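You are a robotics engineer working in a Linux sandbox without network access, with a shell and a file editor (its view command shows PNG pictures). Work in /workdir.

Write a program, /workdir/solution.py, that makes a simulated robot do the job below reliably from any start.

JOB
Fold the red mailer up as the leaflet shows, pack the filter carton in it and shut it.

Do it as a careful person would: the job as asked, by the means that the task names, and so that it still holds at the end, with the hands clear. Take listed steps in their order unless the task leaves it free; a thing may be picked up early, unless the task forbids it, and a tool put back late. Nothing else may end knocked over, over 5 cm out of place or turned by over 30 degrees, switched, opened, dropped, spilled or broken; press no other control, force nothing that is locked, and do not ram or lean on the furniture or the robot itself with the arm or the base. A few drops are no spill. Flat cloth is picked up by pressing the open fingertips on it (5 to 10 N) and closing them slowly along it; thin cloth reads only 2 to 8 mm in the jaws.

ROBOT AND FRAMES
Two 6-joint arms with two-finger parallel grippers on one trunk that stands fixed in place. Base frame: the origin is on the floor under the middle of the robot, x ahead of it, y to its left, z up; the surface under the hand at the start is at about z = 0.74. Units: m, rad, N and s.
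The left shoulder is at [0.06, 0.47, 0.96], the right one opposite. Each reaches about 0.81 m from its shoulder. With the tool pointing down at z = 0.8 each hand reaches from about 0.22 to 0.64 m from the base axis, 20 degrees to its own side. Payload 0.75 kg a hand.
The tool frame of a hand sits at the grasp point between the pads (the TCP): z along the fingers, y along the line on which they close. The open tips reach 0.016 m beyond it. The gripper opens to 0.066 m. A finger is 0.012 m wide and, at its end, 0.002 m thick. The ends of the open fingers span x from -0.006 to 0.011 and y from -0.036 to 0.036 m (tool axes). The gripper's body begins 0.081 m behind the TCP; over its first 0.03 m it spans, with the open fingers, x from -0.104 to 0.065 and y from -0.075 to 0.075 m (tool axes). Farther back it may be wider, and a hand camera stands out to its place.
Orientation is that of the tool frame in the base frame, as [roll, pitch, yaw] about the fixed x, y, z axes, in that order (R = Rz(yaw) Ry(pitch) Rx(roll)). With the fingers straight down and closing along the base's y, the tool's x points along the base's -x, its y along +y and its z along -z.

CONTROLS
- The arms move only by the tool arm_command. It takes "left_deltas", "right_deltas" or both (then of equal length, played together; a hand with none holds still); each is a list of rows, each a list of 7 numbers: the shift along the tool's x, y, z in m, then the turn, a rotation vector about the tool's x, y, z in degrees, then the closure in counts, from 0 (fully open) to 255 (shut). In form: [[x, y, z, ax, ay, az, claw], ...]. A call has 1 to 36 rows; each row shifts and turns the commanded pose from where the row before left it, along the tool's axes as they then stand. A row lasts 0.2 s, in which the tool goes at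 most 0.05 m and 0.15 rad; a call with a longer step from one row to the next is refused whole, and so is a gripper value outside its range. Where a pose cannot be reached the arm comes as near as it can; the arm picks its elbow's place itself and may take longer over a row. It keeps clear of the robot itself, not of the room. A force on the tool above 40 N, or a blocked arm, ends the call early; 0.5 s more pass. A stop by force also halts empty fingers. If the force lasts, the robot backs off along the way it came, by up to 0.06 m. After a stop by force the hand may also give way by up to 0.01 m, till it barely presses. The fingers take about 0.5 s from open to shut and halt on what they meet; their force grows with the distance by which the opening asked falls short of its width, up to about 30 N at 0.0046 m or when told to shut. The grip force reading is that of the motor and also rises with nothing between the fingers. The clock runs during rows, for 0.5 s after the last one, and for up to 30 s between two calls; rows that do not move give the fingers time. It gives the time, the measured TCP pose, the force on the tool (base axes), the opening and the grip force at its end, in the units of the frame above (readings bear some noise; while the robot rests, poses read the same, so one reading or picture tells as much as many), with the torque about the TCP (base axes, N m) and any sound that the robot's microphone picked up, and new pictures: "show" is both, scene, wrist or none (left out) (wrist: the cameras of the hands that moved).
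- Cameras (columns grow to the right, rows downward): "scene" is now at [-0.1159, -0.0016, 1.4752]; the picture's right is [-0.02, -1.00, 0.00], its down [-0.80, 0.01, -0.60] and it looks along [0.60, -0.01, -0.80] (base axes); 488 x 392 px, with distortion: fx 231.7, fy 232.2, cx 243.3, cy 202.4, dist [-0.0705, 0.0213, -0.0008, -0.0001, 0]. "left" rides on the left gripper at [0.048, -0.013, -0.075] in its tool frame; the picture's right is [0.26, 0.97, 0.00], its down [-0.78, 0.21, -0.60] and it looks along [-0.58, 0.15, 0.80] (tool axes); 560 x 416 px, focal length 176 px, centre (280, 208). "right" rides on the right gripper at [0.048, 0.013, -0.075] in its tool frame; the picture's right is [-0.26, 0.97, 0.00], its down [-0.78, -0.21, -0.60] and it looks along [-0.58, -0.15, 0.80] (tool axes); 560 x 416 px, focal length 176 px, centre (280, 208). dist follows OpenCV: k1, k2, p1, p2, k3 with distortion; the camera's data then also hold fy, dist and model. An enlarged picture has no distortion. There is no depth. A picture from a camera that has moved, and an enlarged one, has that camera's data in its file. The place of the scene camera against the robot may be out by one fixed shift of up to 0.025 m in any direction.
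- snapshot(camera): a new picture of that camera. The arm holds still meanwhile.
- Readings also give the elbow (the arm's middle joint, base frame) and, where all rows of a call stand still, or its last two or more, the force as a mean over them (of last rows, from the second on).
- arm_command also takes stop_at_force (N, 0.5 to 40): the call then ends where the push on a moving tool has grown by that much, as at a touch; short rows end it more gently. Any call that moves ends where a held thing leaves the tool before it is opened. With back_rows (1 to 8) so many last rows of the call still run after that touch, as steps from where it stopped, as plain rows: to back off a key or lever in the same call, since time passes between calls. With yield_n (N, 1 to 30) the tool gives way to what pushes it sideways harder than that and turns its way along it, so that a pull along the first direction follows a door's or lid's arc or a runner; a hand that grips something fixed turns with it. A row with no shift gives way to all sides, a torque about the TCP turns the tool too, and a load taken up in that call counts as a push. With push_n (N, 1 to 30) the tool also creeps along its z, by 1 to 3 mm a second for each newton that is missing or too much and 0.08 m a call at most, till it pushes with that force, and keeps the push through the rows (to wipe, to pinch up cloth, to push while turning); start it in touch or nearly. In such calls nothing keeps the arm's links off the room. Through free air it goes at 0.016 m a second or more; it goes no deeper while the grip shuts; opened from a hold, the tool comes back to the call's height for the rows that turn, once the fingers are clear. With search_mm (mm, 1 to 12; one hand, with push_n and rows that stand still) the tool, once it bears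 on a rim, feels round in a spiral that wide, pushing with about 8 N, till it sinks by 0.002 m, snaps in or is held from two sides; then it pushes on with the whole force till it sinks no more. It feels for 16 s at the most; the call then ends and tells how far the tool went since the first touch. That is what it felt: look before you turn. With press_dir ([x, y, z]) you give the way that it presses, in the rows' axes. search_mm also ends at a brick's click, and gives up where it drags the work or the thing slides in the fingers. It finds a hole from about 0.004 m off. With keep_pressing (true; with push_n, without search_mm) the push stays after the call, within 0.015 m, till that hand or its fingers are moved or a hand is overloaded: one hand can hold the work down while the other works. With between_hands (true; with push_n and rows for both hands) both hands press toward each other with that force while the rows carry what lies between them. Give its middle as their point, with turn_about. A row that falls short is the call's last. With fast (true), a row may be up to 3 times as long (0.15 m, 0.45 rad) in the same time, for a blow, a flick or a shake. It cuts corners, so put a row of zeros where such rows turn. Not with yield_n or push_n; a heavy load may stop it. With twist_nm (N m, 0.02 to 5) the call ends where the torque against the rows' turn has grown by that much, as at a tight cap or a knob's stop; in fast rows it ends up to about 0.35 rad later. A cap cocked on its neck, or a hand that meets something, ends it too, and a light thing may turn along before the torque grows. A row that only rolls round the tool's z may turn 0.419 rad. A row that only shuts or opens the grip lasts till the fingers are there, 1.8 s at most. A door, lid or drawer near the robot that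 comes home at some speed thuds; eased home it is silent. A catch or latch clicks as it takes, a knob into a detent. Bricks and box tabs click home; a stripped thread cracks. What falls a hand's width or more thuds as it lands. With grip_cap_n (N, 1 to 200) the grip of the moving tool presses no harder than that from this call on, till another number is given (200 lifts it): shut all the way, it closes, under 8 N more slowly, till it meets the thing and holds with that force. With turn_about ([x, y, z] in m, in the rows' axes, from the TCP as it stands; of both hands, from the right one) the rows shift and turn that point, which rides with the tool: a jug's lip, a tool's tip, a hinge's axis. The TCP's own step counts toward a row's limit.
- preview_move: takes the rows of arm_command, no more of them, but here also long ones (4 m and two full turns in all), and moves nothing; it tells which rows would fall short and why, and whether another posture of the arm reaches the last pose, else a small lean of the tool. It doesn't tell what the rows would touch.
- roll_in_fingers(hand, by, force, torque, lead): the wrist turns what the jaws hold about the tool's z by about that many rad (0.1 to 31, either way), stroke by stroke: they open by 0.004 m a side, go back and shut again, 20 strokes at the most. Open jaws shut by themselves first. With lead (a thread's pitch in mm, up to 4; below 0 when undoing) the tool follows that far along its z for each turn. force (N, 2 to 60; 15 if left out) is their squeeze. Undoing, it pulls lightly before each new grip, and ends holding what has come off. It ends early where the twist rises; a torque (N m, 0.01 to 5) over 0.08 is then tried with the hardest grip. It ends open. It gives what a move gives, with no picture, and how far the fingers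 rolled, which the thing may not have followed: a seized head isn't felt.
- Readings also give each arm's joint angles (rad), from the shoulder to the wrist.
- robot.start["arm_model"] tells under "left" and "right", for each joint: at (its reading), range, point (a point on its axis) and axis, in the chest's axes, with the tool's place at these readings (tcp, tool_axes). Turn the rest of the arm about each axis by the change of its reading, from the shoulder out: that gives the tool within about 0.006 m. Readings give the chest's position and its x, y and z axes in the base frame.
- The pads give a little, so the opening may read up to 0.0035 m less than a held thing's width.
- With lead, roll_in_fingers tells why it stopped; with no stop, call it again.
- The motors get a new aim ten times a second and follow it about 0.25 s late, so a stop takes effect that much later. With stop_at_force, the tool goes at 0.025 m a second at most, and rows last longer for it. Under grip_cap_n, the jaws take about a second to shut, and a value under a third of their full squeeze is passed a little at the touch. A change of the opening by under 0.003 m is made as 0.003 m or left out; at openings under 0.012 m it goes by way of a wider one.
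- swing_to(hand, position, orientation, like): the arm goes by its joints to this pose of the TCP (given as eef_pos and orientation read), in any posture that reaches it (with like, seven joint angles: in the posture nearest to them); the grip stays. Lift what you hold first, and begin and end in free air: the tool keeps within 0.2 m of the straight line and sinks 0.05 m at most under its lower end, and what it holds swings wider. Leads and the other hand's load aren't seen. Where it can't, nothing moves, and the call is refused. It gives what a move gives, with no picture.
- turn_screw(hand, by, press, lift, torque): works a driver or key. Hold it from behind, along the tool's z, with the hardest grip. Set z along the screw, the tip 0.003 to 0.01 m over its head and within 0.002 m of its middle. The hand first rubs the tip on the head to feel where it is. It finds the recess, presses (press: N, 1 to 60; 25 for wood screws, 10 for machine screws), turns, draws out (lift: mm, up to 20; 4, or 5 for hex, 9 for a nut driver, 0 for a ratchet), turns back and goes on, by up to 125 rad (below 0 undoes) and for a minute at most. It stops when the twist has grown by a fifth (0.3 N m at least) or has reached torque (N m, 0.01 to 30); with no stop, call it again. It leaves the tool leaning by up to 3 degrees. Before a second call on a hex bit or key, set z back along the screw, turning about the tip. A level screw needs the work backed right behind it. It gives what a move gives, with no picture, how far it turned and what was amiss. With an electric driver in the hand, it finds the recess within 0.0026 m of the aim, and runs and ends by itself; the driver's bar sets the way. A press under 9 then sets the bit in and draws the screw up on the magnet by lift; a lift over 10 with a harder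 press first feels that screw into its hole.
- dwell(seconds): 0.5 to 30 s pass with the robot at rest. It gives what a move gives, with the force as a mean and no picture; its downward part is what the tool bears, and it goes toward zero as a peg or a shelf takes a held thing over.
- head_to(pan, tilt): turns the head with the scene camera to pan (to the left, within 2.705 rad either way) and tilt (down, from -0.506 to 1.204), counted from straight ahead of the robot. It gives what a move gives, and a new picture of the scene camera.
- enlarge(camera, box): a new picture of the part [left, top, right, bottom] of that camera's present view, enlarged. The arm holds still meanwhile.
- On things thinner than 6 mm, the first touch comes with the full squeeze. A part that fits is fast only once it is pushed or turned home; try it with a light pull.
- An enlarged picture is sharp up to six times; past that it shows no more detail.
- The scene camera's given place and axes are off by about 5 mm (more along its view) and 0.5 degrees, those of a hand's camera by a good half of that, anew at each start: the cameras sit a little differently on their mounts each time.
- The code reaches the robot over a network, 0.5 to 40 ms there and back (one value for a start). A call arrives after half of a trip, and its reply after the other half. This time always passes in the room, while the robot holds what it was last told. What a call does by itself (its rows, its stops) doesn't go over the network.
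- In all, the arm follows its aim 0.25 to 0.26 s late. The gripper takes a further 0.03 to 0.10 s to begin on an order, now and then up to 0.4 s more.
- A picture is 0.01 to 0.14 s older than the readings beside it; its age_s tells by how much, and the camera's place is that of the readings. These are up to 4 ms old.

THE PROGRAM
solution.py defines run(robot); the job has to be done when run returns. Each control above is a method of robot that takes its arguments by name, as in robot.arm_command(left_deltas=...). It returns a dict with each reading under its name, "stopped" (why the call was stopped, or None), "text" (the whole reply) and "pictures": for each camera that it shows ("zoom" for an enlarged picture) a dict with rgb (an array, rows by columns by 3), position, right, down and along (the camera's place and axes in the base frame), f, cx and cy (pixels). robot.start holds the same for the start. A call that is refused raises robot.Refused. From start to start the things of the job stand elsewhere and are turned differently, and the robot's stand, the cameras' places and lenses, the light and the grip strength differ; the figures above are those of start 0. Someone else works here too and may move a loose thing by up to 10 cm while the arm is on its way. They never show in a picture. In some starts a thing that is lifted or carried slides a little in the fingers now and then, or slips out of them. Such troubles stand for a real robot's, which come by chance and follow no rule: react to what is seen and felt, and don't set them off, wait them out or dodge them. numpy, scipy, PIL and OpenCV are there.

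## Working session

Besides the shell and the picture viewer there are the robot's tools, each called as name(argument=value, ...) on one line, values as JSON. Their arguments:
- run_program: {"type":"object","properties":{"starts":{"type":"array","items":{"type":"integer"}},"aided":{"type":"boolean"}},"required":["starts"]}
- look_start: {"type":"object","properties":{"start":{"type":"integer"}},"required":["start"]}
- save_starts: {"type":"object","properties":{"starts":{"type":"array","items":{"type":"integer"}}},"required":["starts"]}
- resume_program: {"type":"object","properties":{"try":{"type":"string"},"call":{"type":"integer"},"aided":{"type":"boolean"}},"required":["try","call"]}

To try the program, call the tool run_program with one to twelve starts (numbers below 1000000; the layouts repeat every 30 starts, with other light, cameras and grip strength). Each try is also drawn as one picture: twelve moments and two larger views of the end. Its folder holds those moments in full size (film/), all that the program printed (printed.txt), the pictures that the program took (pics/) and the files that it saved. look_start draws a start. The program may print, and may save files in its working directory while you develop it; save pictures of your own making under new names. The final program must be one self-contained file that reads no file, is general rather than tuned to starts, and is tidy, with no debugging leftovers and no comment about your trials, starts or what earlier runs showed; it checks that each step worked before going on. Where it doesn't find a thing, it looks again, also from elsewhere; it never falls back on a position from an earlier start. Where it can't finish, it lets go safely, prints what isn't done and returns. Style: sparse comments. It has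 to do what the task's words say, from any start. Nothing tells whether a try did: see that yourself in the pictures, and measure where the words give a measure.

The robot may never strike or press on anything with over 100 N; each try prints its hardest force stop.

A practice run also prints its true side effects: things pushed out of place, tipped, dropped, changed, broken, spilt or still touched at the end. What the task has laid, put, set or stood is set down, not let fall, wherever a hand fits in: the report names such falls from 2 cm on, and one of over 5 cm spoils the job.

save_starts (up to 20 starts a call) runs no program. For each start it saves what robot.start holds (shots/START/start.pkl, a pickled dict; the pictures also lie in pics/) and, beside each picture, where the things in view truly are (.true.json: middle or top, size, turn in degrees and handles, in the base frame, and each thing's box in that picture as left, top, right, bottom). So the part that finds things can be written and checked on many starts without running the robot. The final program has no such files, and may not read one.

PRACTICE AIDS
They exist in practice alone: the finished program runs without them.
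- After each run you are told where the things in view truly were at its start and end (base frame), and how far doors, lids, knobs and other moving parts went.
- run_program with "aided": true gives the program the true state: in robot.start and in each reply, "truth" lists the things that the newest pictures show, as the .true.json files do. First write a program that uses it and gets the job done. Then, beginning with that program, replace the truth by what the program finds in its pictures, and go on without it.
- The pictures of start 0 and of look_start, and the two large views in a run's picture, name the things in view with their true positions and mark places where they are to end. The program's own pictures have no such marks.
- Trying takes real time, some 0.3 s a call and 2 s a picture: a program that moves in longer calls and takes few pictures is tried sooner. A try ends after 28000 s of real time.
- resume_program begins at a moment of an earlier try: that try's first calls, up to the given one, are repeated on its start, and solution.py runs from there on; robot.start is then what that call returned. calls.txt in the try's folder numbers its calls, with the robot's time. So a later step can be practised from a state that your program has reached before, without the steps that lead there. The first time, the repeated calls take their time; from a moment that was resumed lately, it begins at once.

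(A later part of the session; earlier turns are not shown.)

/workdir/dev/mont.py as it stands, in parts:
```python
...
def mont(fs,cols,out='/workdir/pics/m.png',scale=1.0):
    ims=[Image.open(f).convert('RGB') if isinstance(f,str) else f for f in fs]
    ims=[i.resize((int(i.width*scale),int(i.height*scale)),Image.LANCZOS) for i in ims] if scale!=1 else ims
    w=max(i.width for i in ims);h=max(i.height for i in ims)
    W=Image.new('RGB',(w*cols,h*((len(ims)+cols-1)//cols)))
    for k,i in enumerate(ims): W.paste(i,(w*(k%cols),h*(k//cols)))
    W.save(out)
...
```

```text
truly, at the start (base frame, m): red mailer middle [0.335, -0.034, 0.741], turned -96.0 degrees; filter carton middle [0.509, -0.244, 0.754], turned 13.0 degrees; red mailer inside top [0.339, -0.035, 0.743], turned -96.0 degrees; red mailer left outer wall middle [0.347, 0.08, 0.741], turned to -0.0 degrees (shut 90.0, open 0.0); red mailer left wall top middle [0.35, 0.11, 0.741], turned to -0.0 degrees (shut 90.0, open 0.0); red mailer left inner wall middle [0.353, 0.139, 0.741], turned to -0.0 degrees (shut 90.0, open 0.0); red mailer right inner wall middle [0.317, -0.207, 0.741], turned to -0.0 degrees (shut 90.0, open 0.0); red mailer left front ear middle [0.27, 0.08, 0.741], turned to -0.0 degrees (shut 90.0, open 0.0); red mailer right wall top middle [0.32, -0.178, 0.741], turned to -0.0 degrees (shut 90.0, open 0.0); red mailer left back ear middle [0.422, 0.065, 0.741], turned to 0.0 degrees (shut 90.0, open 0.0); red mailer right outer wall middle [0.323, -0.149, 0.741], turned to -0.0 degrees (shut 90.0, open 0.0); red mailer right back ear middle [0.4, -0.149, 0.741], turned to 0.0 degrees (shut 90.0, open 0.0); red mailer front wall middle [0.258, -0.026, 0.741], turned to 0.0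 degrees (shut 90.0, open 0.0); red mailer right front ear middle [0.248, -0.133, 0.741], turned to -0.0 degrees (shut 90.0, open 0.0); red mailer back wall middle [0.413, -0.042, 0.741], turned to -0.0 degrees (shut 90.0, open 0.0); red mailer left lid wing middle [0.499, 0.046, 0.741], turned to 0.0 degrees (shut 90.0, open 0.0)
truly, at the end (base frame, m): red mailer middle [0.382, 0.004, 0.741], turned -94.0 degrees; filter carton middle [0.39, 0.005, 0.757], turned -4.0 degrees; red mailer inside top [0.386, 0.004, 0.743], turned -94.0 degrees; red mailer left wall top middle [0.389, 0.089, 0.795], turned to 85.5 degrees (shut 90.0, open 0.0); red mailer right wall top middle [0.376, -0.081, 0.795], turned to 82.4 degrees (shut 90.0, open 0.0); red mailer left front ear middle [0.36, 0.091, 0.767], turned to 89.4 degrees (shut 90.0, open 0.0); red mailer left outer wall middle [0.389, 0.092, 0.768], turned to 89.5 degrees (shut 90.0, open 0.0); red mailer left lid wing middle [0.388, 0.081, 0.775], turned to 88.7 degrees (shut 90.0, open 0.0); red mailer left inner wall middle [0.389, 0.085, 0.769], turned to 93.7 degrees (shut 90.0, open 0.0); red mailer right front ear middle [0.346, -0.078, 0.767], turned to 89.4 degrees (shut 90.0, open 0.0); red mailer right outer wall middle [0.375, -0.084, 0.768], turned to 89.5 degrees (shut 90.0, open 0.0); red mailer right inner wall middle [0.376, -0.077, 0.77], turned to 96.8 degrees (shut 90.0, open 0.0); red mailer right lid wing middle [0.376, -0.073, 0.775], turned to 89.3 degrees (shut 90.0, open 0.0); red mailer left back ear middle [0.418, 0.087, 0.766], turned to 89.4 degrees (shut 90.0, open 0.0); red mailer right back ear middle [0.404, -0.083, 0.766], turned to 89.4 degrees (shut 90.0, open 0.0); hair towel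 middle [0.426, 0.526, 0.763], its own corners [[0.406, 0.517, 0.745], [0.532, 0.429, 0.748], [0.517, 0.61, 0.745], [0.315, 0.662, 0.745]], 33% lying open
truly, parts that move: red mailer left outer wall turns from 90 (shut) to 0 (open) degrees: -0 at the start, -0 to 90.4 on the way, 89.5 at the end; red mailer left wall top turns from 90 (shut) to 0 (open) degrees: -0 at the start, -0.1 to 95.9 on the way, 85.5 at the end; red mailer left inner wall turns from 90 (shut) to 0 (open) degrees: -0 at the start, -0 to 101.9 on the way, 93.7 at the end; red mailer right inner wall turns from 90 (shut) to 0 (open) degrees: -0 at the start, -0 to 108 on the way, 96.8 at the end; red mailer left front ear turns from 90 (shut) to 0 (open) degrees: -0 at the start, -13.6 to 145.9 on the way, 89.4 at the end; red mailer right wall top turns from 90 (shut) to 0 (open) degrees: -0 at the start, -0 to 98.2 on the way, 82.4 at the end; red mailer left back ear turns from 90 (shut) to 0 (open) degrees: 0 at the start, -18.6 to 148.2 on the way, 89.4 at the end; red mailer right outer wall turns from 90 (shut) to 0 (open) degrees: -0 at the start, -0.1 to 90.2 on the way, 89.5 at the end
Broke off trying to set the carton aside: the carton was moved
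The mailer is folded, packed and shut.

start 113: the program ran to its end; ended at 992 s after 409 calls; force stops 0; side effects: none; picture: runs/070_start113/film.png
truly, at the start (base frame, m): red mailer middle [0.382, -0.057, 0.741], turned -128.0 degrees; filter carton middle [0.345, -0.266, 0.754], turned -50.0 degrees; red mailer inside top [0.385, -0.06, 0.743], turned -128.0 degrees; red mailer front wall middle [0.32, -0.01, 0.741], turned to 0.0 degrees (shut 90.0, open 0.0); red mailer left front ear middle [0.387, 0.074, 0.741], turned to -0.0 degrees (shut 90.0, open 0.0); red mailer left outer wall middle [0.452, 0.033, 0.741], turned to -0.0 degrees (shut 90.0, open 0.0); red mailer left wall top middle [0.47, 0.057, 0.741], turned to -0.0 degrees (shut 90.0, open 0.0); red mailer left inner wall middle [0.488, 0.08, 0.741], turned to -0.0 degrees (shut 90.0, open 0.0); red mailer right front ear middle [0.255, -0.095, 0.741], turned to -0.0 degrees (shut 90.0, open 0.0); red mailer back wall middle [0.444, -0.105, 0.741], turned to -0.0 degrees (shut 90.0, open 0.0); red mailer left back ear middle [0.508, -0.02, 0.741], turned to 0.0 degrees (shut 90.0, open 0.0); red mailer right outer wall middle [0.311, -0.148, 0.741], turned to -0.0 degrees (shut 90.0, open 0.0); red mailer right wall top middle [0.293, -0.172, 0.741], turned to -0.0 degrees (shut 90.0, open 0.0); red mailer right back ear middle [0.377, -0.189, 0.741], turned to 0.0 degrees (shut 90.0, open 0.0); red mailer right inner wall middle [0.275, -0.195, 0.741], turned to 0.0 degrees (shut 90.0, open 0.0); red mailer left lid wing middle [0.563, -0.077, 0.741], turned to 0.0 degrees (shut 90.0, open 0.0)
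truly, at the end (base frame, m): red mailer middle [0.394, 0.0, 0.741], turned -93.0 degrees; filter carton middle [0.403, -0.002, 0.757], turned -3.0 degrees; red mailer inside top [0.398, -0.001, 0.743], turned -93.0 degrees; red mailer left wall top middle [0.398, 0.085, 0.795], turned to 84.4 degrees (shut 90.0, open 0.0); red mailer left front ear middle [0.369, 0.086, 0.767], turned to 89.4 degrees (shut 90.0, open 0.0); red mailer right wall top middle [0.391, -0.086, 0.795], turned to 84.6 degrees (shut 90.0, open 0.0); red mailer left outer wall middle [0.398, 0.088, 0.768], turned to 89.5 degrees (shut 90.0, open 0.0); red mailer left inner wall middle [0.398, 0.081, 0.769], turned to 94.8 degrees (shut 90.0, open 0.0); red mailer left lid wing middle [0.398, 0.076, 0.773], turned to 90.9 degrees (shut 90.0, open 0.0); red mailer right front ear middle [0.361, -0.084, 0.767], turned to 89.4 degrees (shut 90.0, open 0.0); red mailer right outer wall middle [0.391, -0.089, 0.768], turned to 89.5 degrees (shut 90.0, open 0.0); red mailer left back ear middle [0.427, 0.083, 0.766], turned to 89.4 degrees (shut 90.0, open 0.0); red mailer right inner wall middle [0.391, -0.082, 0.769], turned to 94.6 degrees (shut 90.0, open 0.0); red mailer right lid wing middle [0.392, -0.078, 0.773], turned to 88.8 degrees (shut 90.0, open 0.0); red mailer right back ear middle [0.419, -0.087, 0.766], turned to 89.4 degrees (shut 90.0, open 0.0); hair towel middle [0.426, 0.526, 0.763], its own corners [[0.406, 0.517, 0.745], [0.532, 0.429, 0.748], [0.517, 0.61, 0.745], [0.315, 0.662, 0.745]], 33% lying open
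truly, parts that move: red mailer front wall turns from 90 (shut) to 0 (open) degrees: 0 at the start, 0 to 139.9 on the way, 89.3 at the end; red mailer left front ear turns from 90 (shut) to 0 (open) degrees: -0 at the start, -10.8 to 148.7 on the way, 89.4 at the end; red mailer left outer wall turns from 90 (shut) to 0 (open) degrees: -0 at the start, -0.1 to 90.4 on the way, 89.5 at the end; red mailer left wall top turns from 90 (shut) to 0 (open) degrees: -0 at the start, -0 to 94.6 on the way, 84.4 at the end; red mailer left inner wall turns from 90 (shut) to 0 (open) degrees: -0 at the start, -0 to 112.7 on the way, 94.8 at the end; red mailer right front ear turns from 90 (shut) to 0 (open) degrees: -0 at the start, -10.8 to 140.7 on the way, 89.4 at the end; red mailer back wall turns from 90 (shut) to 0 (open) degrees: -0 at the start, -0 to 143.9 on the way, 91.2 at the end; red mailer left back ear turns from 90 (shut) to 0 (open) degrees: 0 at the start, -17.3 to 151 on the way, 89.4 at the end
The mailer is folded, packed and shut.

start 114: the program ran to its end; ended at 1026 s after 426 calls; force stops 0; side effects: none; picture: runs/070_start114/film.png
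truly, at the start (base frame, m): red mailer middle [0.358, 0.004, 0.741], turned -129.0 degrees; filter carton middle [0.398, -0.262, 0.754], turned -91.0 degrees; red mailer inside top [0.362, 0.001, 0.743], turned -129.0 degrees; red mailer left front ear middle [0.365, 0.135, 0.741], turned to -0.0 degrees (shut 90.0, open 0.0); red mailer front wall middle [0.298, 0.052, 0.741], turned to 0.0 degrees (shut 90.0, open 0.0); red mailer left outer wall middle [0.43, 0.094, 0.741], turned to -0.0 degrees (shut 90.0, open 0.0); red mailer left wall top middle [0.449, 0.117, 0.741], turned to -0.0 degrees (shut 90.0, open 0.0); red mailer right lid wing middle [0.42, -0.168, 0.741], turned to 0.0 degrees (shut 90.0, open 0.0); red mailer left inner wall middle [0.467, 0.14, 0.741], turned to -0.0 degrees (shut 90.0, open 0.0); red mailer right back ear middle [0.352, -0.128, 0.741], turned to 0.0 degrees (shut 90.0, open 0.0); red mailer left back ear middle [0.485, 0.04, 0.741], turned to 0.0 degrees (shut 90.0, open 0.0); red mailer back wall middle [0.42, -0.045, 0.741], turned to -0.0 degrees (shut 90.0, open 0.0); red mailer right inner wall middle [0.25, -0.132, 0.741], turned to 0.0 degrees (shut 90.0, open 0.0); red mailer right front ear middle [0.232, -0.033, 0.741], turned to -0.0 degrees (shut 90.0, open 0.0); red mailer right wall top middle [0.268, -0.11, 0.741], turned to -0.0 degrees (shut 90.0, open 0.0); red mailer right outer wall middle [0.287, -0.086, 0.741], turned to -0.0 degrees (shut 90.0, open 0.0)
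truly, at the end (base frame, m): red mailer middle [0.384, 0.008, 0.741], turned -91.0 degrees; red mailer inside top [0.388, 0.008, 0.743], turned -91.0 degrees; red mailer left wall top middle [0.386, 0.093, 0.795], turned to 84.2 degrees (shut 90.0, open 0.0); red mailer left front ear middle [0.357, 0.094, 0.767], turned to 89.4 degrees (shut 90.0, open 0.0); red mailer left outer wall middle [0.386, 0.096, 0.768], turned to 89.5 degrees (shut 90.0, open 0.0); red mailer right wall top middle [0.382, -0.077, 0.795], turned to 81.5 degrees (shut 90.0, open 0.0); red mailer left inner wall middle [0.386, 0.089, 0.769], turned to 95.0 degrees (shut 90.0, open 0.0); red mailer left lid wing middle [0.387, 0.085, 0.773], turned to 89.3 degrees (shut 90.0, open 0.0); red mailer right front ear middle [0.353, -0.076, 0.767], turned to 89.4 degrees (shut 90.0, open 0.0); red mailer left back ear middle [0.415, 0.092, 0.766], turned to 89.4 degrees (shut 90.0, open 0.0); red mailer right outer wall middle [0.382, -0.081, 0.768], turned to 89.5 degrees (shut 90.0, open 0.0); red mailer right inner wall middle [0.382, -0.074, 0.77], turned to 97.6 degrees (shut 90.0, open 0.0); red mailer right lid wing middle [0.383, -0.07, 0.773], turned to 88.8 degrees (shut 90.0, open 0.0); red mailer right back ear middle [0.411, -0.078, 0.766], turned to 89.4 degrees (shut 90.0, open 0.0); hair towel middle [0.426, 0.526, 0.763], its own corners [[0.406, 0.517, 0.745], [0.532, 0.429, 0.748], [0.517, 0.61, 0.745], [0.315, 0.662, 0.745]], 33% lying open; red mailer lid middle [0.385, 0.008, 0.792], turned to 91.5 degrees (shut 90.0, open 0.0)
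truly, parts that move: red mailer left front ear turns from 90 (shut) to 0 (open) degrees: -0 at the start, -14.9 to 148.2 on the way, 89.4 at the end; red mailer front wall turns from 90 (shut) to 0 (open) degrees: 0 at the start, 0 to 141.8 on the way, 89.3 at the end; red mailer left outer wall turns from 90 (shut) to 0 (open) degrees: -0 at the start, -0.1 to 90.4 on the way, 89.5 at the end; red mailer left wall top turns from 90 (shut) to 0 (open) degrees: -0 at the start, -0.1 to 94.9 on the way, 84.2 at the end; red mailer right lid wing turns from 90 (shut) to 0 (open) degrees: 0 at the start, -1.9 to 148.7 on the way, 88.8 at the end; red mailer left inner wall turns from 90 (shut) to 0 (open) degrees: -0 at the start, -0 to 106.7 on the way, 95 at the end; red mailer right back ear turns from 90 (shut) to 0 (open) degrees: 0 at the start, -18.1 to 141.4 on the way, 89.4 at the end; red mailer left back ear turns from 90 (shut) to 0 (open) degrees: 0 at the start, -18.1 to 146 on the way, 89.4 at the end
The mailer is folded, packed and shut.

start 115: the program ran to its end; ended at 938 s after 378 calls; force stops 0; side effects: none; picture: runs/070_start115/film.png
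truly, at the start (base frame, m): red mailer middle [0.428, -0.05, 0.741], turned 38.0 degrees; filter carton middle [0.335, -0.271, 0.754], turned 117.0 degrees; red mailer inside top [0.425, -0.047, 0.743], turned 38.0 degrees; red mailer lid middle [0.333, 0.072, 0.741], turned to -0.0 degrees (shut 90.0, open 0.0); red mailer back wall middle [0.38, 0.011, 0.741], turned to -0.0 degrees (shut 90.0, open 0.0); red mailer tuck flap middle [0.288, 0.129, 0.741], turned to -0.0 degrees (shut 90.0, open 0.0); red mailer right lid wing middle [0.408, 0.131, 0.741], turned to 0.0 degrees (shut 90.0, open 0.0); red mailer left lid wing middle [0.256, 0.013, 0.741], turned to 0.0 degrees (shut 90.0, open 0.0); red mailer right back ear middle [0.465, 0.076, 0.741], turned to 0.0 degrees (shut 90.0, open 0.0); red mailer left back ear middle [0.296, -0.056, 0.741], turned to 0.0 degrees (shut 90.0, open 0.0); red mailer left front ear middle [0.39, -0.177, 0.741], turned to -0.0 degrees (shut 90.0, open 0.0); red mailer left inner wall middle [0.291, -0.157, 0.741], turned to -0.0 degrees (shut 90.0, open 0.0); red mailer right outer wall middle [0.518, 0.021, 0.741], turned to -0.0 degrees (shut 90.0, open 0.0); red mailer left wall top middle [0.313, -0.139, 0.741], turned to -0.0 degrees (shut 90.0, open 0.0); red mailer left outer wall middle [0.337, -0.121, 0.741], turned to -0.0 degrees (shut 90.0, open 0.0); red mailer right wall top middle [0.542, 0.039, 0.741], turned to -0.0 degrees (shut 90.0, open 0.0)
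truly, at the end (base frame, m): red mailer middle [0.391, 0.008, 0.741], turned -89.0 degrees; filter carton middle [0.399, 0.01, 0.757], turned -178.0 degrees; red mailer inside top [0.395, 0.008, 0.743], turned -89.0 degrees; red mailer left wall top middle [0.39, 0.093, 0.795], turned to 85.8 degrees (shut 90.0, open 0.0); red mailer left front ear middle [0.361, 0.093, 0.767], turned to 89.4 degrees (shut 90.0, open 0.0); red mailer left outer wall middle [0.39, 0.096, 0.768], turned to 89.5 degrees (shut 90.0, open 0.0); red mailer right wall top middle [0.392, -0.077, 0.795], turned to 82.8 degrees (shut 90.0, open 0.0); red mailer left inner wall middle [0.39, 0.089, 0.769], turned to 93.4 degrees (shut 90.0, open 0.0); red mailer left lid wing middle [0.391, 0.085, 0.773], turned to 89.9 degrees (shut 90.0, open 0.0); red mailer right front ear middle [0.363, -0.078, 0.767], turned to 89.4 degrees (shut 90.0, open 0.0); red mailer left back ear middle [0.419, 0.093, 0.766], turned to 89.4 degrees (shut 90.0, open 0.0); red mailer right outer wall middle [0.392, -0.081, 0.768], turned to 89.5 degrees (shut 90.0, open 0.0); red mailer right inner wall middle [0.392, -0.073, 0.77], turned to 96.4 degrees (shut 90.0, open 0.0); red mailer right lid wing middle [0.393, -0.069, 0.773], turned to 90.2 degrees (shut 90.0, open 0.0); red mailer right back ear middle [0.421, -0.077, 0.766], turned to 89.4 degrees (shut 90.0, open 0.0); hair towel middle [0.426, 0.526, 0.763], its own corners [[0.406, 0.517, 0.745], [0.532, 0.429, 0.748], [0.517, 0.61, 0.745], [0.315, 0.662, 0.745]], 33% lying open
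truly, parts that move: red mailer lid turns from 90 (shut) to 0 (open) degrees: -0 at the start, -5.1 to 91.4 on the way, 91.4 at the end; red mailer back wall turns from 90 (shut) to 0 (open) degrees: -0 at the start, -0.1 to 145.4 on the way, 91.3 at the end; red mailer tuck flap turns from 90 (shut) to 0 (open) degrees: -0 at the start, -0 to 119.1 on the way, 88.1 at the end; red mailer right lid wing turns from 90 (shut) to 0 (open) degrees: 0 at the start, -2.1 to 151.2 on the way, 90.2 at the end; red mailer left lid wing turns from 90 (shut) to 0 (open) degrees: 0 at the start, 0 to 150.8 on the way, 89.9 at the end; red mailer right back ear turns from 90 (shut) to 0 (open) degrees: 0 at the start, -20.8 to 141 on the way, 89.4 at the end; red mailer left back ear turns from 90 (shut) to 0 (open) degrees: 0 at the start, -20.8 to 146 on the way, 89.4 at the end; red mailer left front ear turns from 90 (shut) to 0 (open) degrees: -0 at the start, -12.9 to 147.9 on the way, 89.4 at the end
The mailer is folded, packed and shut.

start 116: the program ran to its end; ended at 930 s after 370 calls; force stops 0; side effects: none; picture: runs/070_start116/film.png
truly, at the start (base frame, m): red mailer middle [0.325, -0.025, 0.741], turned -65.0 degrees; filter carton middle [0.275, -0.254, 0.754], turned 85.0 degrees; red mailer inside top [0.329, -0.024, 0.743], turned -65.0 degrees; red mailer left outer wall middle [0.277, 0.079, 0.741], turned to -0.0 degrees (shut 90.0, open 0.0); red mailer left wall top middle [0.264, 0.106, 0.741], turned to -0.0 degrees (shut 90.0, open 0.0); red mailer left inner wall middle [0.252, 0.132, 0.741], turned to -0.0 degrees (shut 90.0, open 0.0); red mailer left front ear middle [0.211, 0.04, 0.741], turned to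 -0.0 degrees (shut 90.0, open 0.0); red mailer left back ear middle [0.35, 0.104, 0.741], turned to 0.0 degrees (shut 90.0, open 0.0); red mailer front wall middle [0.255, -0.058, 0.741], turned to 0.0 degrees (shut 90.0, open 0.0); red mailer back wall middle [0.396, 0.008, 0.741], turned to -0.0 degrees (shut 90.0, open 0.0); red mailer right inner wall middle [0.399, -0.183, 0.741], turned to -0.0 degrees (shut 90.0, open 0.0); red mailer left lid wing middle [0.425, 0.127, 0.741], turned to 0.0 degrees (shut 90.0, open 0.0); red mailer right wall top middle [0.387, -0.157, 0.741], turned to -0.0 degrees (shut 90.0, open 0.0); red mailer right front ear middle [0.301, -0.155, 0.741], turned to -0.0 degrees (shut 90.0, open 0.0); red mailer lid middle [0.465, 0.04, 0.741], turned to -0.0 degrees (shut 90.0, open 0.0); red mailer right outer wall middle [0.374, -0.13, 0.741], turned to -0.0 degrees (shut 90.0, open 0.0)
truly, at the end (base frame, m): red mailer middle [0.385, 0.012, 0.741], turned -94.0 degrees; filter carton middle [0.392, 0.014, 0.757], turned -4.0 degrees; red mailer inside top [0.389, 0.012, 0.743], turned -94.0 degrees; red mailer left wall top middle [0.391, 0.097, 0.795], turned to 83.4 degrees (shut 90.0, open 0.0); red mailer left front ear middle [0.362, 0.099, 0.767], turned to 89.4 degrees (shut 90.0, open 0.0); red mailer right wall top middle [0.38, -0.073, 0.795], turned to 82.1 degrees (shut 90.0, open 0.0); red mailer left outer wall middle [0.391, 0.101, 0.768], turned to 89.5 degrees (shut 90.0, open 0.0); red mailer left inner wall middle [0.391, 0.093, 0.77], turned to 95.8 degrees (shut 90.0, open 0.0); red mailer left lid wing middle [0.391, 0.089, 0.773], turned to 88.8 degrees (shut 90.0, open 0.0); hair towel middle [0.326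, 0.526, 0.763], its own corners [[0.306, 0.517, 0.745], [0.432, 0.429, 0.748], [0.417, 0.61, 0.745], [0.215, 0.662, 0.745]], 33% lying open; red mailer right front ear middle [0.35, -0.071, 0.767], turned to 89.4 degrees (shut 90.0, open 0.0); red mailer right outer wall middle [0.379, -0.076, 0.768], turned to 89.5 degrees (shut 90.0, open 0.0); red mailer left back ear middle [0.42, 0.095, 0.766], turned to 89.4 degrees (shut 90.0, open 0.0); red mailer right inner wall middle [0.38, -0.069, 0.77], turned to 97.0 degrees (shut 90.0, open 0.0); red mailer right lid wing middle [0.381, -0.065, 0.773], turned to 89.7 degrees (shut 90.0, open 0.0); red mailer right back ear middle [0.408, -0.075, 0.766], turned to 89.4 degrees (shut 90.0, open 0.0)
truly, parts that move: red mailer left outer wall turns from 90 (shut) to 0 (open) degrees: -0 at the start, -0 to 90.4 on the way, 89.5 at the end; red mailer left wall top turns from 90 (shut) to 0 (open) degrees: -0 at the start, -0.1 to 95.1 on the way, 83.4 at the end; red mailer left inner wall turns from 90 (shut) to 0 (open) degrees: -0 at the start, -0 to 105.6 on the way, 95.8 at the end; red mailer left front ear turns from 90 (shut) to 0 (open) degrees: -0 at the start, -13.3 to 146 on the way, 89.4 at the end; red mailer left back ear turns from 90 (shut) to 0 (open) degrees: 0 at the start, -17.1 to 148 on the way, 89.4 at the end; red mailer front wall turns from 90 (shut) to 0 (open) degrees: 0 at the start, 0 to 141.1 on the way, 89.2 at the end; red mailer back wall turns from 90 (shut) to 0 (open) degrees: -0 at the start, -0 to 143.9 on the way, 91.2 at the end; red mailer right inner wall turns from 90 (shut) to 0 (open) degrees: -0 at the start, -0 to 108.3 on the way, 97 at the end
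The mailer is folded, packed and shut.

start 117: the program ran to its end; ended at 961 s after 395 calls; force stops 0; side effects: none; picture: runs/070_start117/film.png
truly, at the start (base frame, m): red mailer middle [0.283, -0.037, 0.741], turned -95.0 degrees; filter carton middle [0.522, -0.243, 0.754], turned 6.0 degrees; red mailer inside top [0.287, -0.037, 0.743], turned -95.0 degrees; red mailer left back ear middle [0.369, 0.063, 0.741], turned to 0.0 degrees (shut 90.0, open 0.0); red mailer left outer wall middle [0.294, 0.078, 0.741], turned to -0.0 degrees (shut 90.0, open 0.0); red mailer back wall middle [0.361, -0.044, 0.741], turned to -0.0 degrees (shut 90.0, open 0.0); red mailer left wall top middle [0.297, 0.107, 0.741], turned to -0.0 degrees (shut 90.0, open 0.0); red mailer left lid wing middle [0.447, 0.045, 0.741], turned to 0.0 degrees (shut 90.0, open 0.0); red mailer left inner wall middle [0.299, 0.136, 0.741], turned to -0.0 degrees (shut 90.0, open 0.0); red mailer lid middle [0.437, -0.051, 0.741], turned to -0.0 degrees (shut 90.0, open 0.0); red mailer left front ear middle [0.217, 0.077, 0.741], turned to -0.0 degrees (shut 90.0, open 0.0); red mailer front wall middle [0.206, -0.03, 0.741], turned to 0.0 degrees (shut 90.0, open 0.0); red mailer tuck flap middle [0.51, -0.057, 0.741], turned to -0.0 degrees (shut 90.0, open 0.0); red mailer right back ear middle [0.35, -0.151, 0.741], turned to 0.0 degrees (shut 90.0, open 0.0); red mailer right lid wing middle [0.429, -0.147, 0.741], turned to 0.0 degrees (shut 90.0, open 0.0); red mailer right outer wall middle [0.273, -0.151, 0.741], turned to -0.0 degrees (shut 90.0, open 0.0)
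truly, at the end (base frame, m): red mailer middle [0.385, 0.01, 0.741], turned -89.0 degrees; filter carton middle [0.392, 0.012, 0.757], turned 0.0 degrees; red mailer inside top [0.389, 0.01, 0.743], turned -89.0 degrees; red mailer left wall top middle [0.384, 0.095, 0.795], turned to 83.0 degrees (shut 90.0, open 0.0); hair towel middle [0.376, 0.476, 0.763], its own corners [[0.356, 0.467, 0.745], [0.482, 0.379, 0.748], [0.467, 0.56, 0.745], [0.265, 0.612, 0.745]], 33% lying open; red mailer left front ear middle [0.355, 0.095, 0.767], turned to 89.4 degrees (shut 90.0, open 0.0); red mailer left outer wall middle [0.384, 0.098, 0.768], turned to 89.5 degrees (shut 90.0, open 0.0); red mailer left inner wall middle [0.385, 0.091, 0.77], turned to 96.1 degrees (shut 90.0, open 0.0); red mailer left lid wing middle [0.385, 0.087, 0.773], turned to 89.5 degrees (shut 90.0, open 0.0); red mailer right wall top middle [0.386, -0.075, 0.795], turned to 81.2 degrees (shut 90.0, open 0.0); red mailer left back ear middle [0.413, 0.095, 0.766], turned to 89.4 degrees (shut 90.0, open 0.0); red mailer right front ear middle [0.357, -0.076, 0.767], turned to 89.4 degrees (shut 90.0, open 0.0); red mailer right outer wall middle [0.386, -0.079, 0.768], turned to 89.5 degrees (shut 90.0, open 0.0); red mailer right inner wall middle [0.386, -0.072, 0.77], turned to 97.9 degrees (shut 90.0, open 0.0); red mailer right lid wing middle [0.387, -0.067, 0.773], turned to 89.7 degrees (shut 90.0, open 0.0); red mailer right back ear middle [0.415, -0.075, 0.766], turned to 89.5 degrees (shut 90.0, open 0.0)
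truly, parts that move: red mailer left back ear turns from 90 (shut) to 0 (open) degrees: 0 at the start, -15 to 149.9 on the way, 89.4 at the end; red mailer left outer wall turns from 90 (shut) to 0 (open) degrees: -0 at the start, -0 to 90 on the way, 89.5 at the end; red mailer back wall turns from 90 (shut) to 0 (open) degrees: -0 at the start, -0.1 to 143.3 on the way, 91.2 at the end; red mailer left wall top turns from 90 (shut) to 0 (open) degrees: -0 at the start, -0 to 95.1 on the way, 83 at the end; red mailer left lid wing turns from 90 (shut) to 0 (open) degrees: 0 at the start, 0 to 150.3 on the way, 89.5 at the end; red mailer left inner wall turns from 90 (shut) to 0 (open) degrees: -0 at the start, -0 to 108.3 on the way, 96.1 at the end; red mailer lid turns from 90 (shut) to 0 (open) degrees: -0 at the start, -5.2 to 91.5 on the way, 91.5 at the end; red mailer left front ear turns from 90 (shut) to 0 (open) degrees: -0 at the start, -18.3 to 150.9 on the way, 89.4 at the end
The mailer is folded, packed and shut.

start 118: the program ran to its end; ended at 1015 s after 422 calls; force stops 0; side effects: none; picture: runs/070_start118/film.png
truly, at the start (base frame, m): red mailer middle [0.363, 0.016, 0.741], turned -129.0 degrees; filter carton middle [0.54, -0.277, 0.754], turned -123.0 degrees; red mailer inside top [0.366, 0.013, 0.743], turned -129.0 degrees; red mailer right lid wing middle [0.421, -0.157, 0.741], turned to 0.0 degrees (shut 90.0, open 0.0); red mailer front wall middle [0.303, 0.065, 0.741], turned to 0.0 degrees (shut 90.0, open 0.0); red mailer left front ear middle [0.372, 0.147, 0.741], turned to -0.0 degrees (shut 90.0, open 0.0); red mailer left outer wall middle [0.436, 0.105, 0.741], turned to -0.0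 degrees (shut 90.0, open 0.0); red mailer back wall middle [0.423, -0.034, 0.741], turned to -0.0 degrees (shut 90.0, open 0.0); red mailer left wall top middle [0.455, 0.128, 0.741], turned to -0.0 degrees (shut 90.0, open 0.0); red mailer right front ear middle [0.235, -0.018, 0.741], turned to -0.0 degrees (shut 90.0, open 0.0); red mailer right outer wall middle [0.29, -0.073, 0.741], turned to -0.0 degrees (shut 90.0, open 0.0); red mailer right back ear middle [0.354, -0.116, 0.741], turned to 0.0 degrees (shut 90.0, open 0.0); red mailer left back ear middle [0.49, 0.05, 0.741], turned to 0.0 degrees (shut 90.0, open 0.0); red mailer tuck flap middle [0.538, -0.129, 0.741], turned to -0.0 degrees (shut 90.0, open 0.0); red mailer left inner wall middle [0.473, 0.15, 0.741], turned to -0.0 degrees (shut 90.0, open 0.0); red mailer right wall top middle [0.271, -0.096, 0.741], turned to -0.0 degrees (shut 90.0, open 0.0)
truly, at the end (base frame, m): red mailer middle [0.373, 0.015, 0.741], turned -92.0 degrees; filter carton middle [0.382, 0.018, 0.757], turned 179.0 degrees; red mailer inside top [0.377, 0.015, 0.743], turned -92.0 degrees; red mailer left wall top middle [0.375, 0.1, 0.795], turned to 83.3 degrees (shut 90.0, open 0.0); red mailer left front ear middle [0.346, 0.101, 0.767], turned to 89.4 degrees (shut 90.0, open 0.0); red mailer right wall top middle [0.371, -0.07, 0.795], turned to 84.9 degrees (shut 90.0, open 0.0); red mailer left outer wall middle [0.375, 0.104, 0.768], turned to 89.5 degrees (shut 90.0, open 0.0); red mailer left inner wall middle [0.375, 0.096, 0.77], turned to 95.8 degrees (shut 90.0, open 0.0); red mailer left lid wing middle [0.376, 0.092, 0.773], turned to 88.8 degrees (shut 90.0, open 0.0); red mailer right front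 ear middle [0.341, -0.069, 0.767], turned to 89.4 degrees (shut 90.0, open 0.0); red mailer right outer wall middle [0.371, -0.073, 0.768], turned to 89.5 degrees (shut 90.0, open 0.0); red mailer left back ear middle [0.404, 0.099, 0.766], turned to 89.4 degrees (shut 90.0, open 0.0); red mailer right inner wall middle [0.371, -0.066, 0.769], turned to 94.3 degrees (shut 90.0, open 0.0); red mailer right lid wing middle [0.371, -0.062, 0.773], turned to 90.2 degrees (shut 90.0, open 0.0); red mailer right back ear middle [0.399, -0.071, 0.766], turned to 89.4 degrees (shut 90.0, open 0.0); hair towel middle [0.426, 0.526, 0.763], its own corners [[0.406, 0.517, 0.745], [0.532, 0.429, 0.748], [0.517, 0.61, 0.745], [0.315, 0.662, 0.745]], 33% lying open
truly, parts that move: red mailer right lid wing turns from 90 (shut) to 0 (open) degrees: 0 at the start, -1.4 to 151.3 on the way, 90.2 at the end; red mailer front wall turns from 90 (shut) to 0 (open) degrees: 0 at the start, 0 to 141.1 on the way, 89.2 at the end; red mailer left front ear turns from 90 (shut) to 0 (open) degrees: -0 at the start, -13.3 to 145.6 on the way, 89.4 at the end; red mailer left outer wall turns from 90 (shut) to 0 (open) degrees: -0 at the start, -0.1 to 90.1 on the way, 89.5 at the end; red mailer back wall turns from 90 (shut) to 0 (open) degrees: -0 at the start, -0.1 to 144.5 on the way, 91.2 at the end; red mailer left wall top turns from 90 (shut) to 0 (open) degrees: -0 at the start, -0 to 95.9 on the way, 83.3 at the end; red mailer right front ear turns from 90 (shut) to 0 (open) degrees: -0 at the start, -13.3 to 138.6 on the way, 89.4 at the end; red mailer right outer wall turns from 90 (shut) to 0 (open) degrees: -0 at the start, -0.1 to 90 on the way, 89.5 at the end
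The mailer is folded, packed and shut.
```

View /workdir/runs/070_start112/film.png

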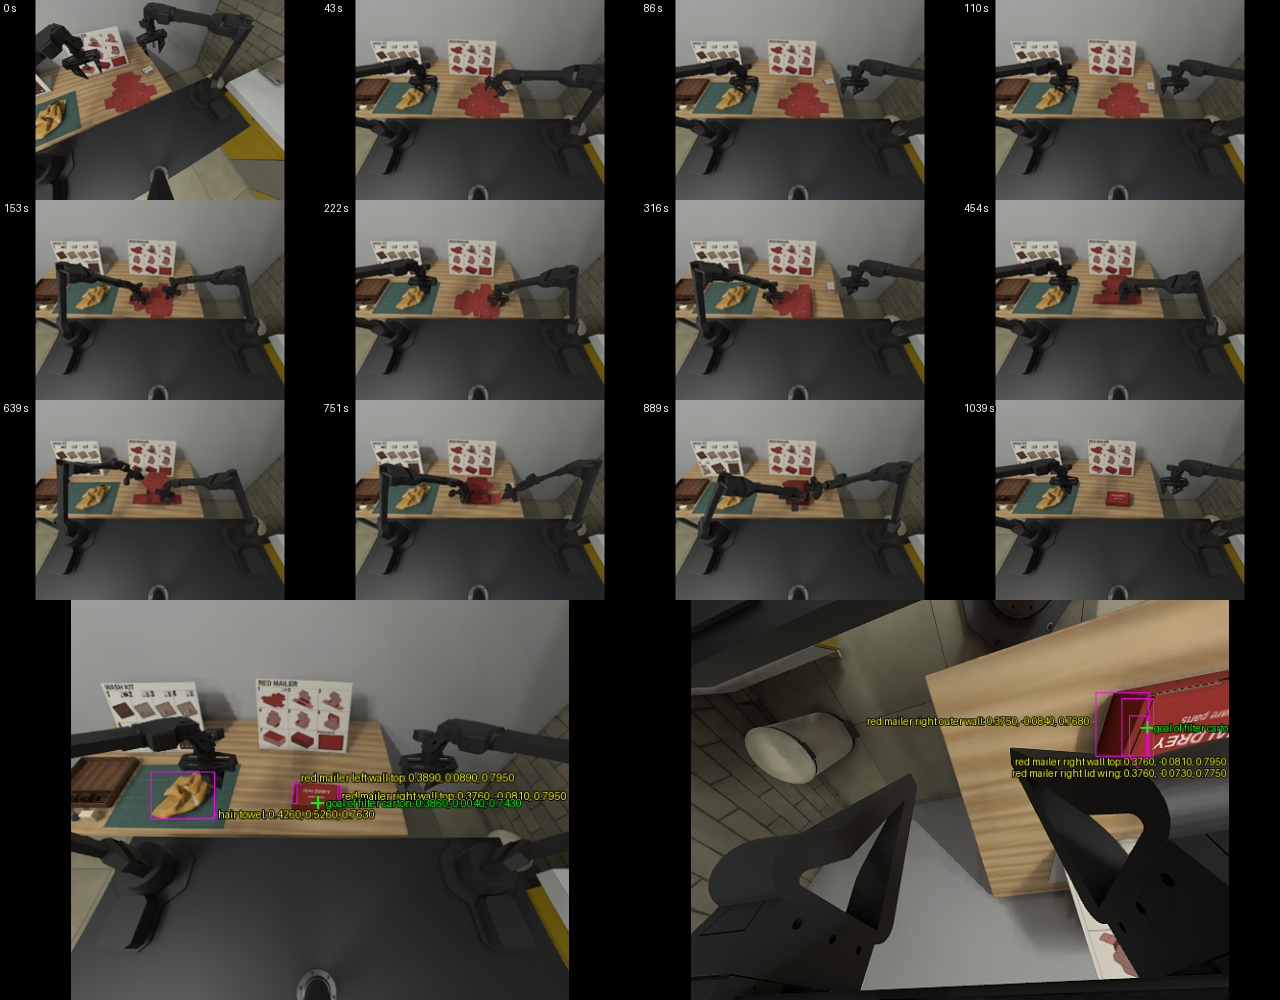

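```bash
cd /workdir; cat dev/mont.py; ls runs/070_start112 runs/070_start112/film; ls runs/070_start112/pics | tail -5; ls runs/070_start114/pics | tail -14
```

```text
import sys
from PIL import Image
def mont(fs,cols,out='/workdir/pics/m.png',scale=1.0):
    ims=[Image.open(f).convert('RGB') if isinstance(f,str) else f for f in fs]
    ims=[i.resize((int(i.width*scale),int(i.height*scale)),Image.LANCZOS) for i in ims] if scale!=1 else ims
    w=max(i.width for i in ims);h=max(i.height for i in ims)
    W=Image.new('RGB',(w*cols,h*((len(ims)+cols-1)//cols)))
    for k,i in enumerate(ims): W.paste(i,(w*(k%cols),h*(k//cols)))
    W.save(out)
if __name__=='__main__':
    mont(sys.argv[3:],int(sys.argv[1]),scale=float(sys.argv[2]))
runs/070_start112:
calls.txt
film
film.png
pics
printed.txt
solution.py

runs/070_start112/film:
00_0s.png
01_43s.png
02_86s.png
03_110s.png
04_153s.png
05_222s.png
06_316s.png
07_454s.png
08_639s.png
09_751s.png
10_889s.png
11_1039s.png
457_zoom.png
459_zoom.json
459_zoom.png
486_zoom.json
486_zoom.png
409_zoom.json
409_zoom.png
411_zoom.json
411_zoom.png
433_zoom.json
433_zoom.png
437_zoom.json
437_zoom.png
451_zoom.json
451_zoom.png
453_zoom.json
453_zoom.png
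480_zoom.json
480_zoom.png
```

```bash
cd /workdir && cat > dev/ends.py <<'E'
import sys,glob,os
from PIL import Image,ImageDraw
sys.path.insert(0,'/workdir/dev'); from mont import mont
run=sys.argv[1]; idx=int(sys.argv[2]) if len(sys.argv)>2 else -1; ims=[]
for d in sorted(glob.glob(f'/workdir/runs/{run}_start*')):
    f=sorted(glob.glob(d+'/pics/*_zoom.png'))[idx]
    im=Image.open(f).convert('RGB'); w,h=im.size
    im=im.crop((w*.08,h*.1,w*.92,h*.95)).resize((360,292),Image.LANCZOS); ImageDraw.Draw(im).text((4,4),d.split('start')[-1],fill='white'); ims.append(im)
mont(ims,4,out=f'/workdir/pics/ends{idx}.png')
E
python3 dev/ends.py 070 -1; python3 dev/ends.py 070 -2
```

```text
(no output)
```

View /workdir/pics/ends-1.png

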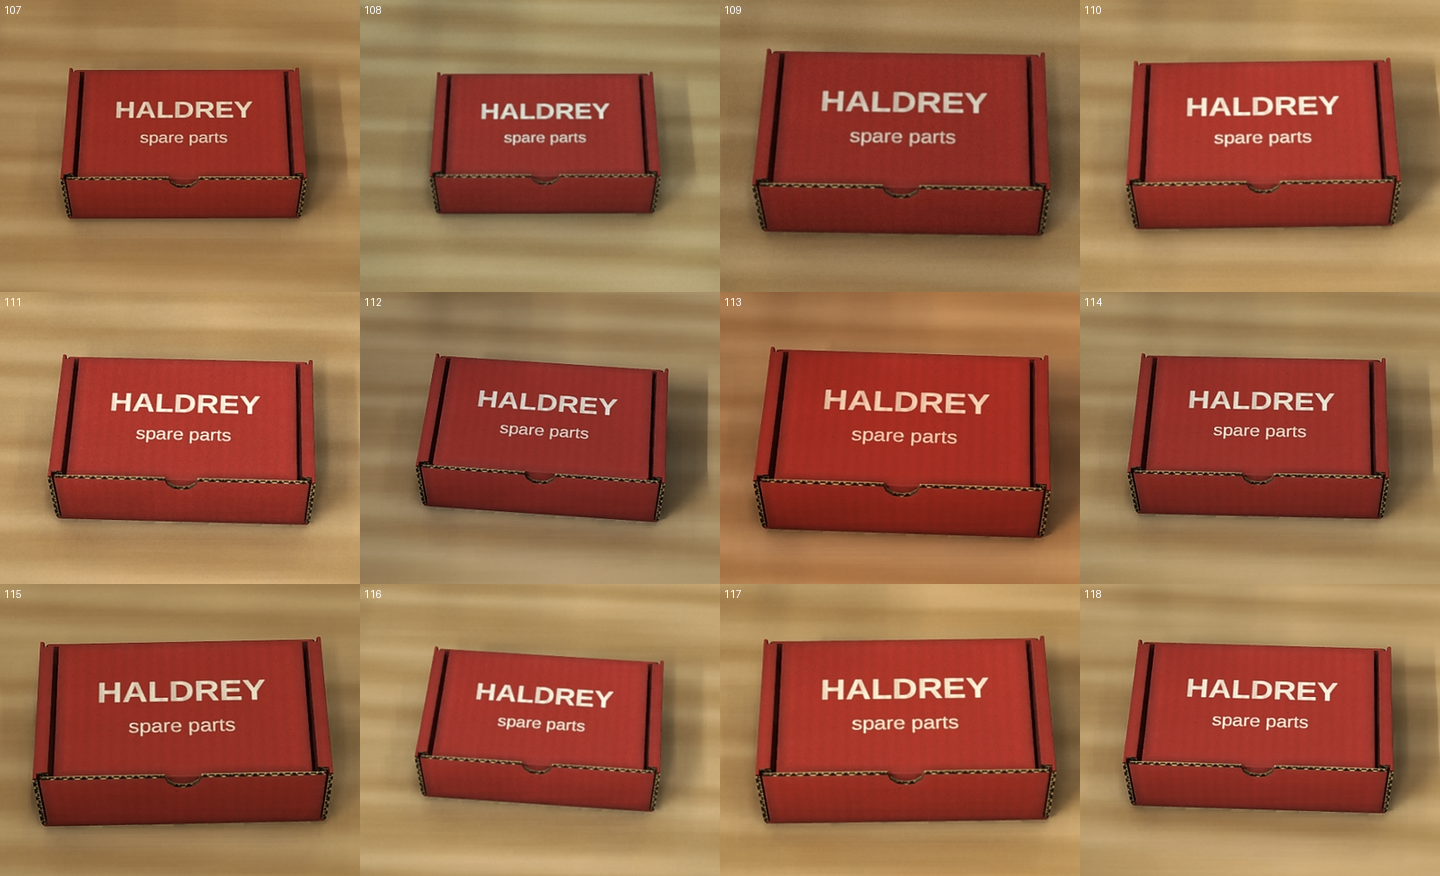

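View /workdir/pics/ends-2.png

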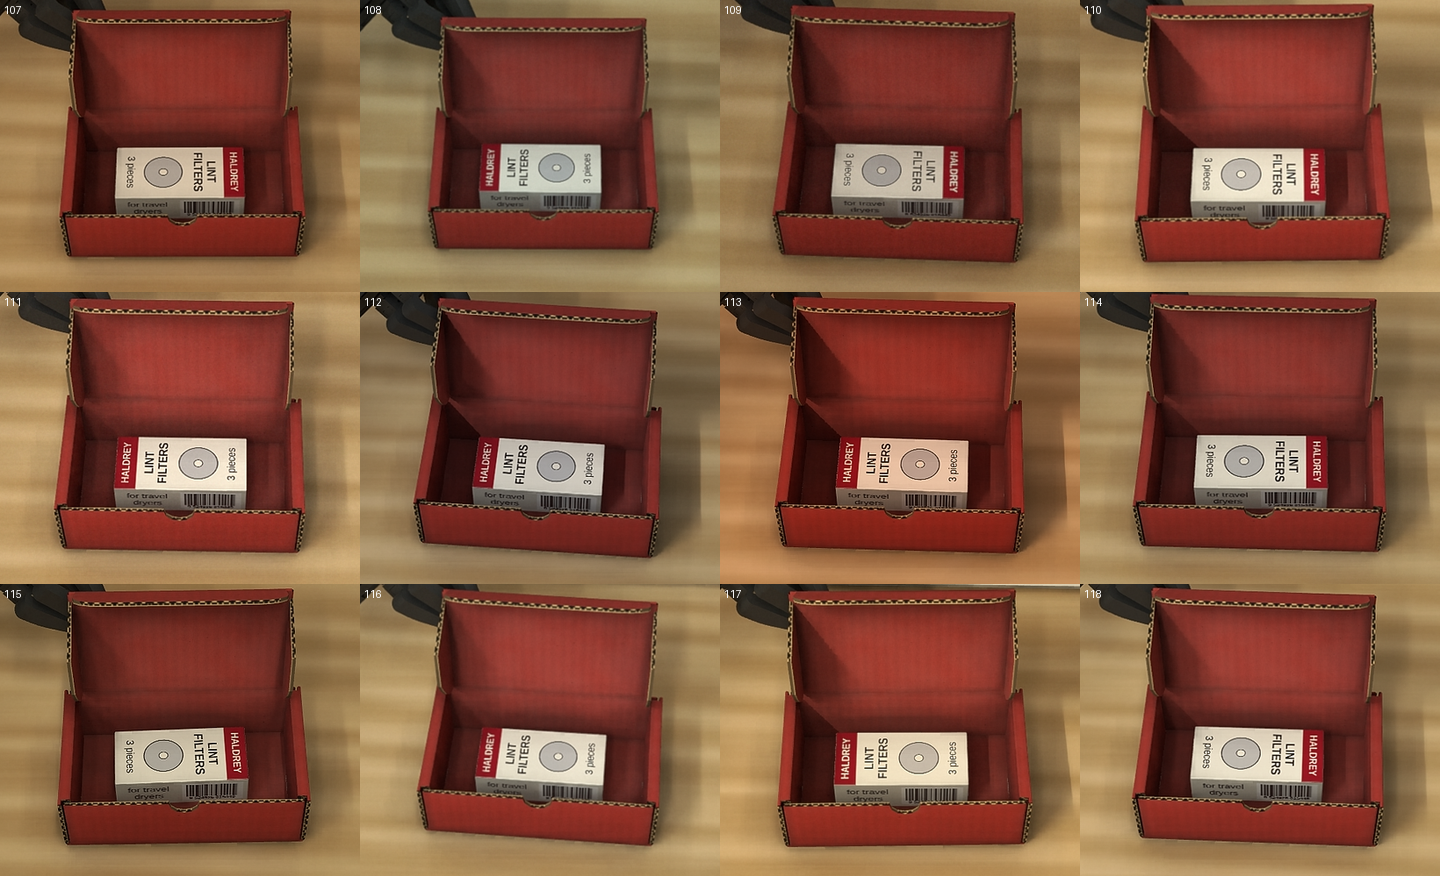

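```bash
cd /workdir && tail -3 runs/070_start112/calls.txt; grep -l "not between\|slip" runs/*/log.txt runs/*/printed.txt 2>/dev/null | grep -v "068\|069" | head; grep -h -A3 "took r" runs/05[4-9]*/log.txt runs/06[0-7]*/log.txt | grep -i "stop\|JUMP.*filter" | cut -c1-170 | grep -v JUMP | head; cat > solution.py <<'E'
def run(robot):
    for k in range(4):
        r = robot.enlarge(camera="scene", box=[200, 150, 320, 246])
        print(r.get("time_s"), [(t["name"][11:], t["now"]) for t in r["truth"] if t["name"] in ("red mailer lid", "red mailer tuck flap", "red mailer back wall", "red mailer front wall")])
        robot.dwell(seconds=30)
E
```

```text
431 1034.4 s arm_command
432 1038.6 s arm_command
433 1038.6 s enlarge
runs/054_start2/log.txt
runs/054_start9/log.txt
[43] stopped: the carton is not between the fingers  | d[-0.2 -0.4] 1 z1 t0 
[287] stopped: the carton is not between the fingers  | d[-0.7 -1.9] 0 z1 t0 
```

resume_program(try="070_start112", call=433, aided=true)

```text
start 112: the program ran to its end; ended at 1161 s after 8 calls; force stops 0; side effects: none; picture: runs/071_start112/film.png
truly, at the start (base frame, m): red mailer middle [0.335, -0.034, 0.741], turned -96.0 degrees; filter carton middle [0.509, -0.244, 0.754], turned 13.0 degrees; red mailer inside top [0.339, -0.035, 0.743], turned -96.0 degrees; red mailer left outer wall middle [0.347, 0.08, 0.741], turned to -0.0 degrees (shut 90.0, open 0.0); red mailer left wall top middle [0.35, 0.11, 0.741], turned to -0.0 degrees (shut 90.0, open 0.0); red mailer left inner wall middle [0.353, 0.139, 0.741], turned to -0.0 degrees (shut 90.0, open 0.0); red mailer right inner wall middle [0.317, -0.207, 0.741], turned to -0.0 degrees (shut 90.0, open 0.0); red mailer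 left front ear middle [0.27, 0.08, 0.741], turned to -0.0 degrees (shut 90.0, open 0.0); red mailer right wall top middle [0.32, -0.178, 0.741], turned to -0.0 degrees (shut 90.0, open 0.0); red mailer left back ear middle [0.422, 0.065, 0.741], turned to 0.0 degrees (shut 90.0, open 0.0); red mailer right outer wall middle [0.323, -0.149, 0.741], turned to -0.0 degrees (shut 90.0, open 0.0); red mailer right back ear middle [0.4, -0.149, 0.741], turned to 0.0 degrees (shut 90.0, open 0.0); red mailer front wall middle [0.258, -0.026, 0.741], turned to 0.0 degrees (shut 90.0, open 0.0); red mailer right front ear middle [0.248, -0.133, 0.741], turned to -0.0 degrees (shut 90.0, open 0.0); red mailer back wall middle [0.413, -0.042, 0.741], turned to -0.0 degrees (shut 90.0, open 0.0); red mailer left lid wing middle [0.499, 0.046, 0.741], turned to 0.0 degrees (shut 90.0, open 0.0)
truly, at the end (base frame, m): red mailer middle [0.382, 0.004, 0.741], turned -94.0 degrees; filter carton middle [0.39, 0.005, 0.757], turned -4.0 degrees; red mailer inside top [0.386, 0.004, 0.743], turned -94.0 degrees; red mailer left wall top middle [0.389, 0.089, 0.795], turned to 85.5 degrees (shut 90.0, open 0.0); red mailer left front ear middle [0.36, 0.091, 0.767], turned to 89.4 degrees (shut 90.0, open 0.0); red mailer right wall top middle [0.376, -0.081, 0.795], turned to 82.4 degrees (shut 90.0, open 0.0); red mailer left outer wall middle [0.389, 0.092, 0.768], turned to 89.5 degrees (shut 90.0, open 0.0); red mailer left lid wing middle [0.388, 0.081, 0.775], turned to 88.7 degrees (shut 90.0, open 0.0); red mailer left inner wall middle [0.389, 0.085, 0.769], turned to 93.7 degrees (shut 90.0, open 0.0); red mailer right front ear middle [0.346, -0.078, 0.767], turned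 to 89.4 degrees (shut 90.0, open 0.0); red mailer right outer wall middle [0.375, -0.084, 0.768], turned to 89.5 degrees (shut 90.0, open 0.0); red mailer right inner wall middle [0.376, -0.077, 0.77], turned to 96.8 degrees (shut 90.0, open 0.0); red mailer right lid wing middle [0.376, -0.073, 0.775], turned to 89.3 degrees (shut 90.0, open 0.0); red mailer left back ear middle [0.418, 0.087, 0.766], turned to 89.4 degrees (shut 90.0, open 0.0); red mailer right back ear middle [0.404, -0.083, 0.766], turned to 89.4 degrees (shut 90.0, open 0.0); hair towel middle [0.426, 0.526, 0.763], its own corners [[0.406, 0.517, 0.745], [0.532, 0.429, 0.748], [0.517, 0.61, 0.745], [0.315, 0.662, 0.745]], 33% lying open
truly, parts that move: red mailer left outer wall turns from 90 (shut) to 0 (open) degrees: -0 at the start, -0 to 90.4 on the way, 89.5 at the end; red mailer left wall top turns from 90 (shut) to 0 (open) degrees: -0 at the start, -0.1 to 95.9 on the way, 85.5 at the end; red mailer left inner wall turns from 90 (shut) to 0 (open) degrees: -0 at the start, -0 to 101.9 on the way, 93.7 at the end; red mailer right inner wall turns from 90 (shut) to 0 (open) degrees: -0 at the start, -0 to 108 on the way, 96.8 at the end; red mailer left front ear turns from 90 (shut) to 0 (open) degrees: -0 at the start, -13.6 to 145.9 on the way, 89.4 at the end; red mailer right wall top turns from 90 (shut) to 0 (open) degrees: -0 at the start, -0 to 98.2 on the way, 82.4 at the end; red mailer left back ear turns from 90 (shut) to 0 (open) degrees: 0 at the start, -18.6 to 148.2 on the way, 89.4 at the end; red mailer right outer wall turns from 90 (shut) to 0 (open) degrees: -0 at the start, -0.1 to 90.2 on the way, 89.5 at the end
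None []
None []
None []
None []
```

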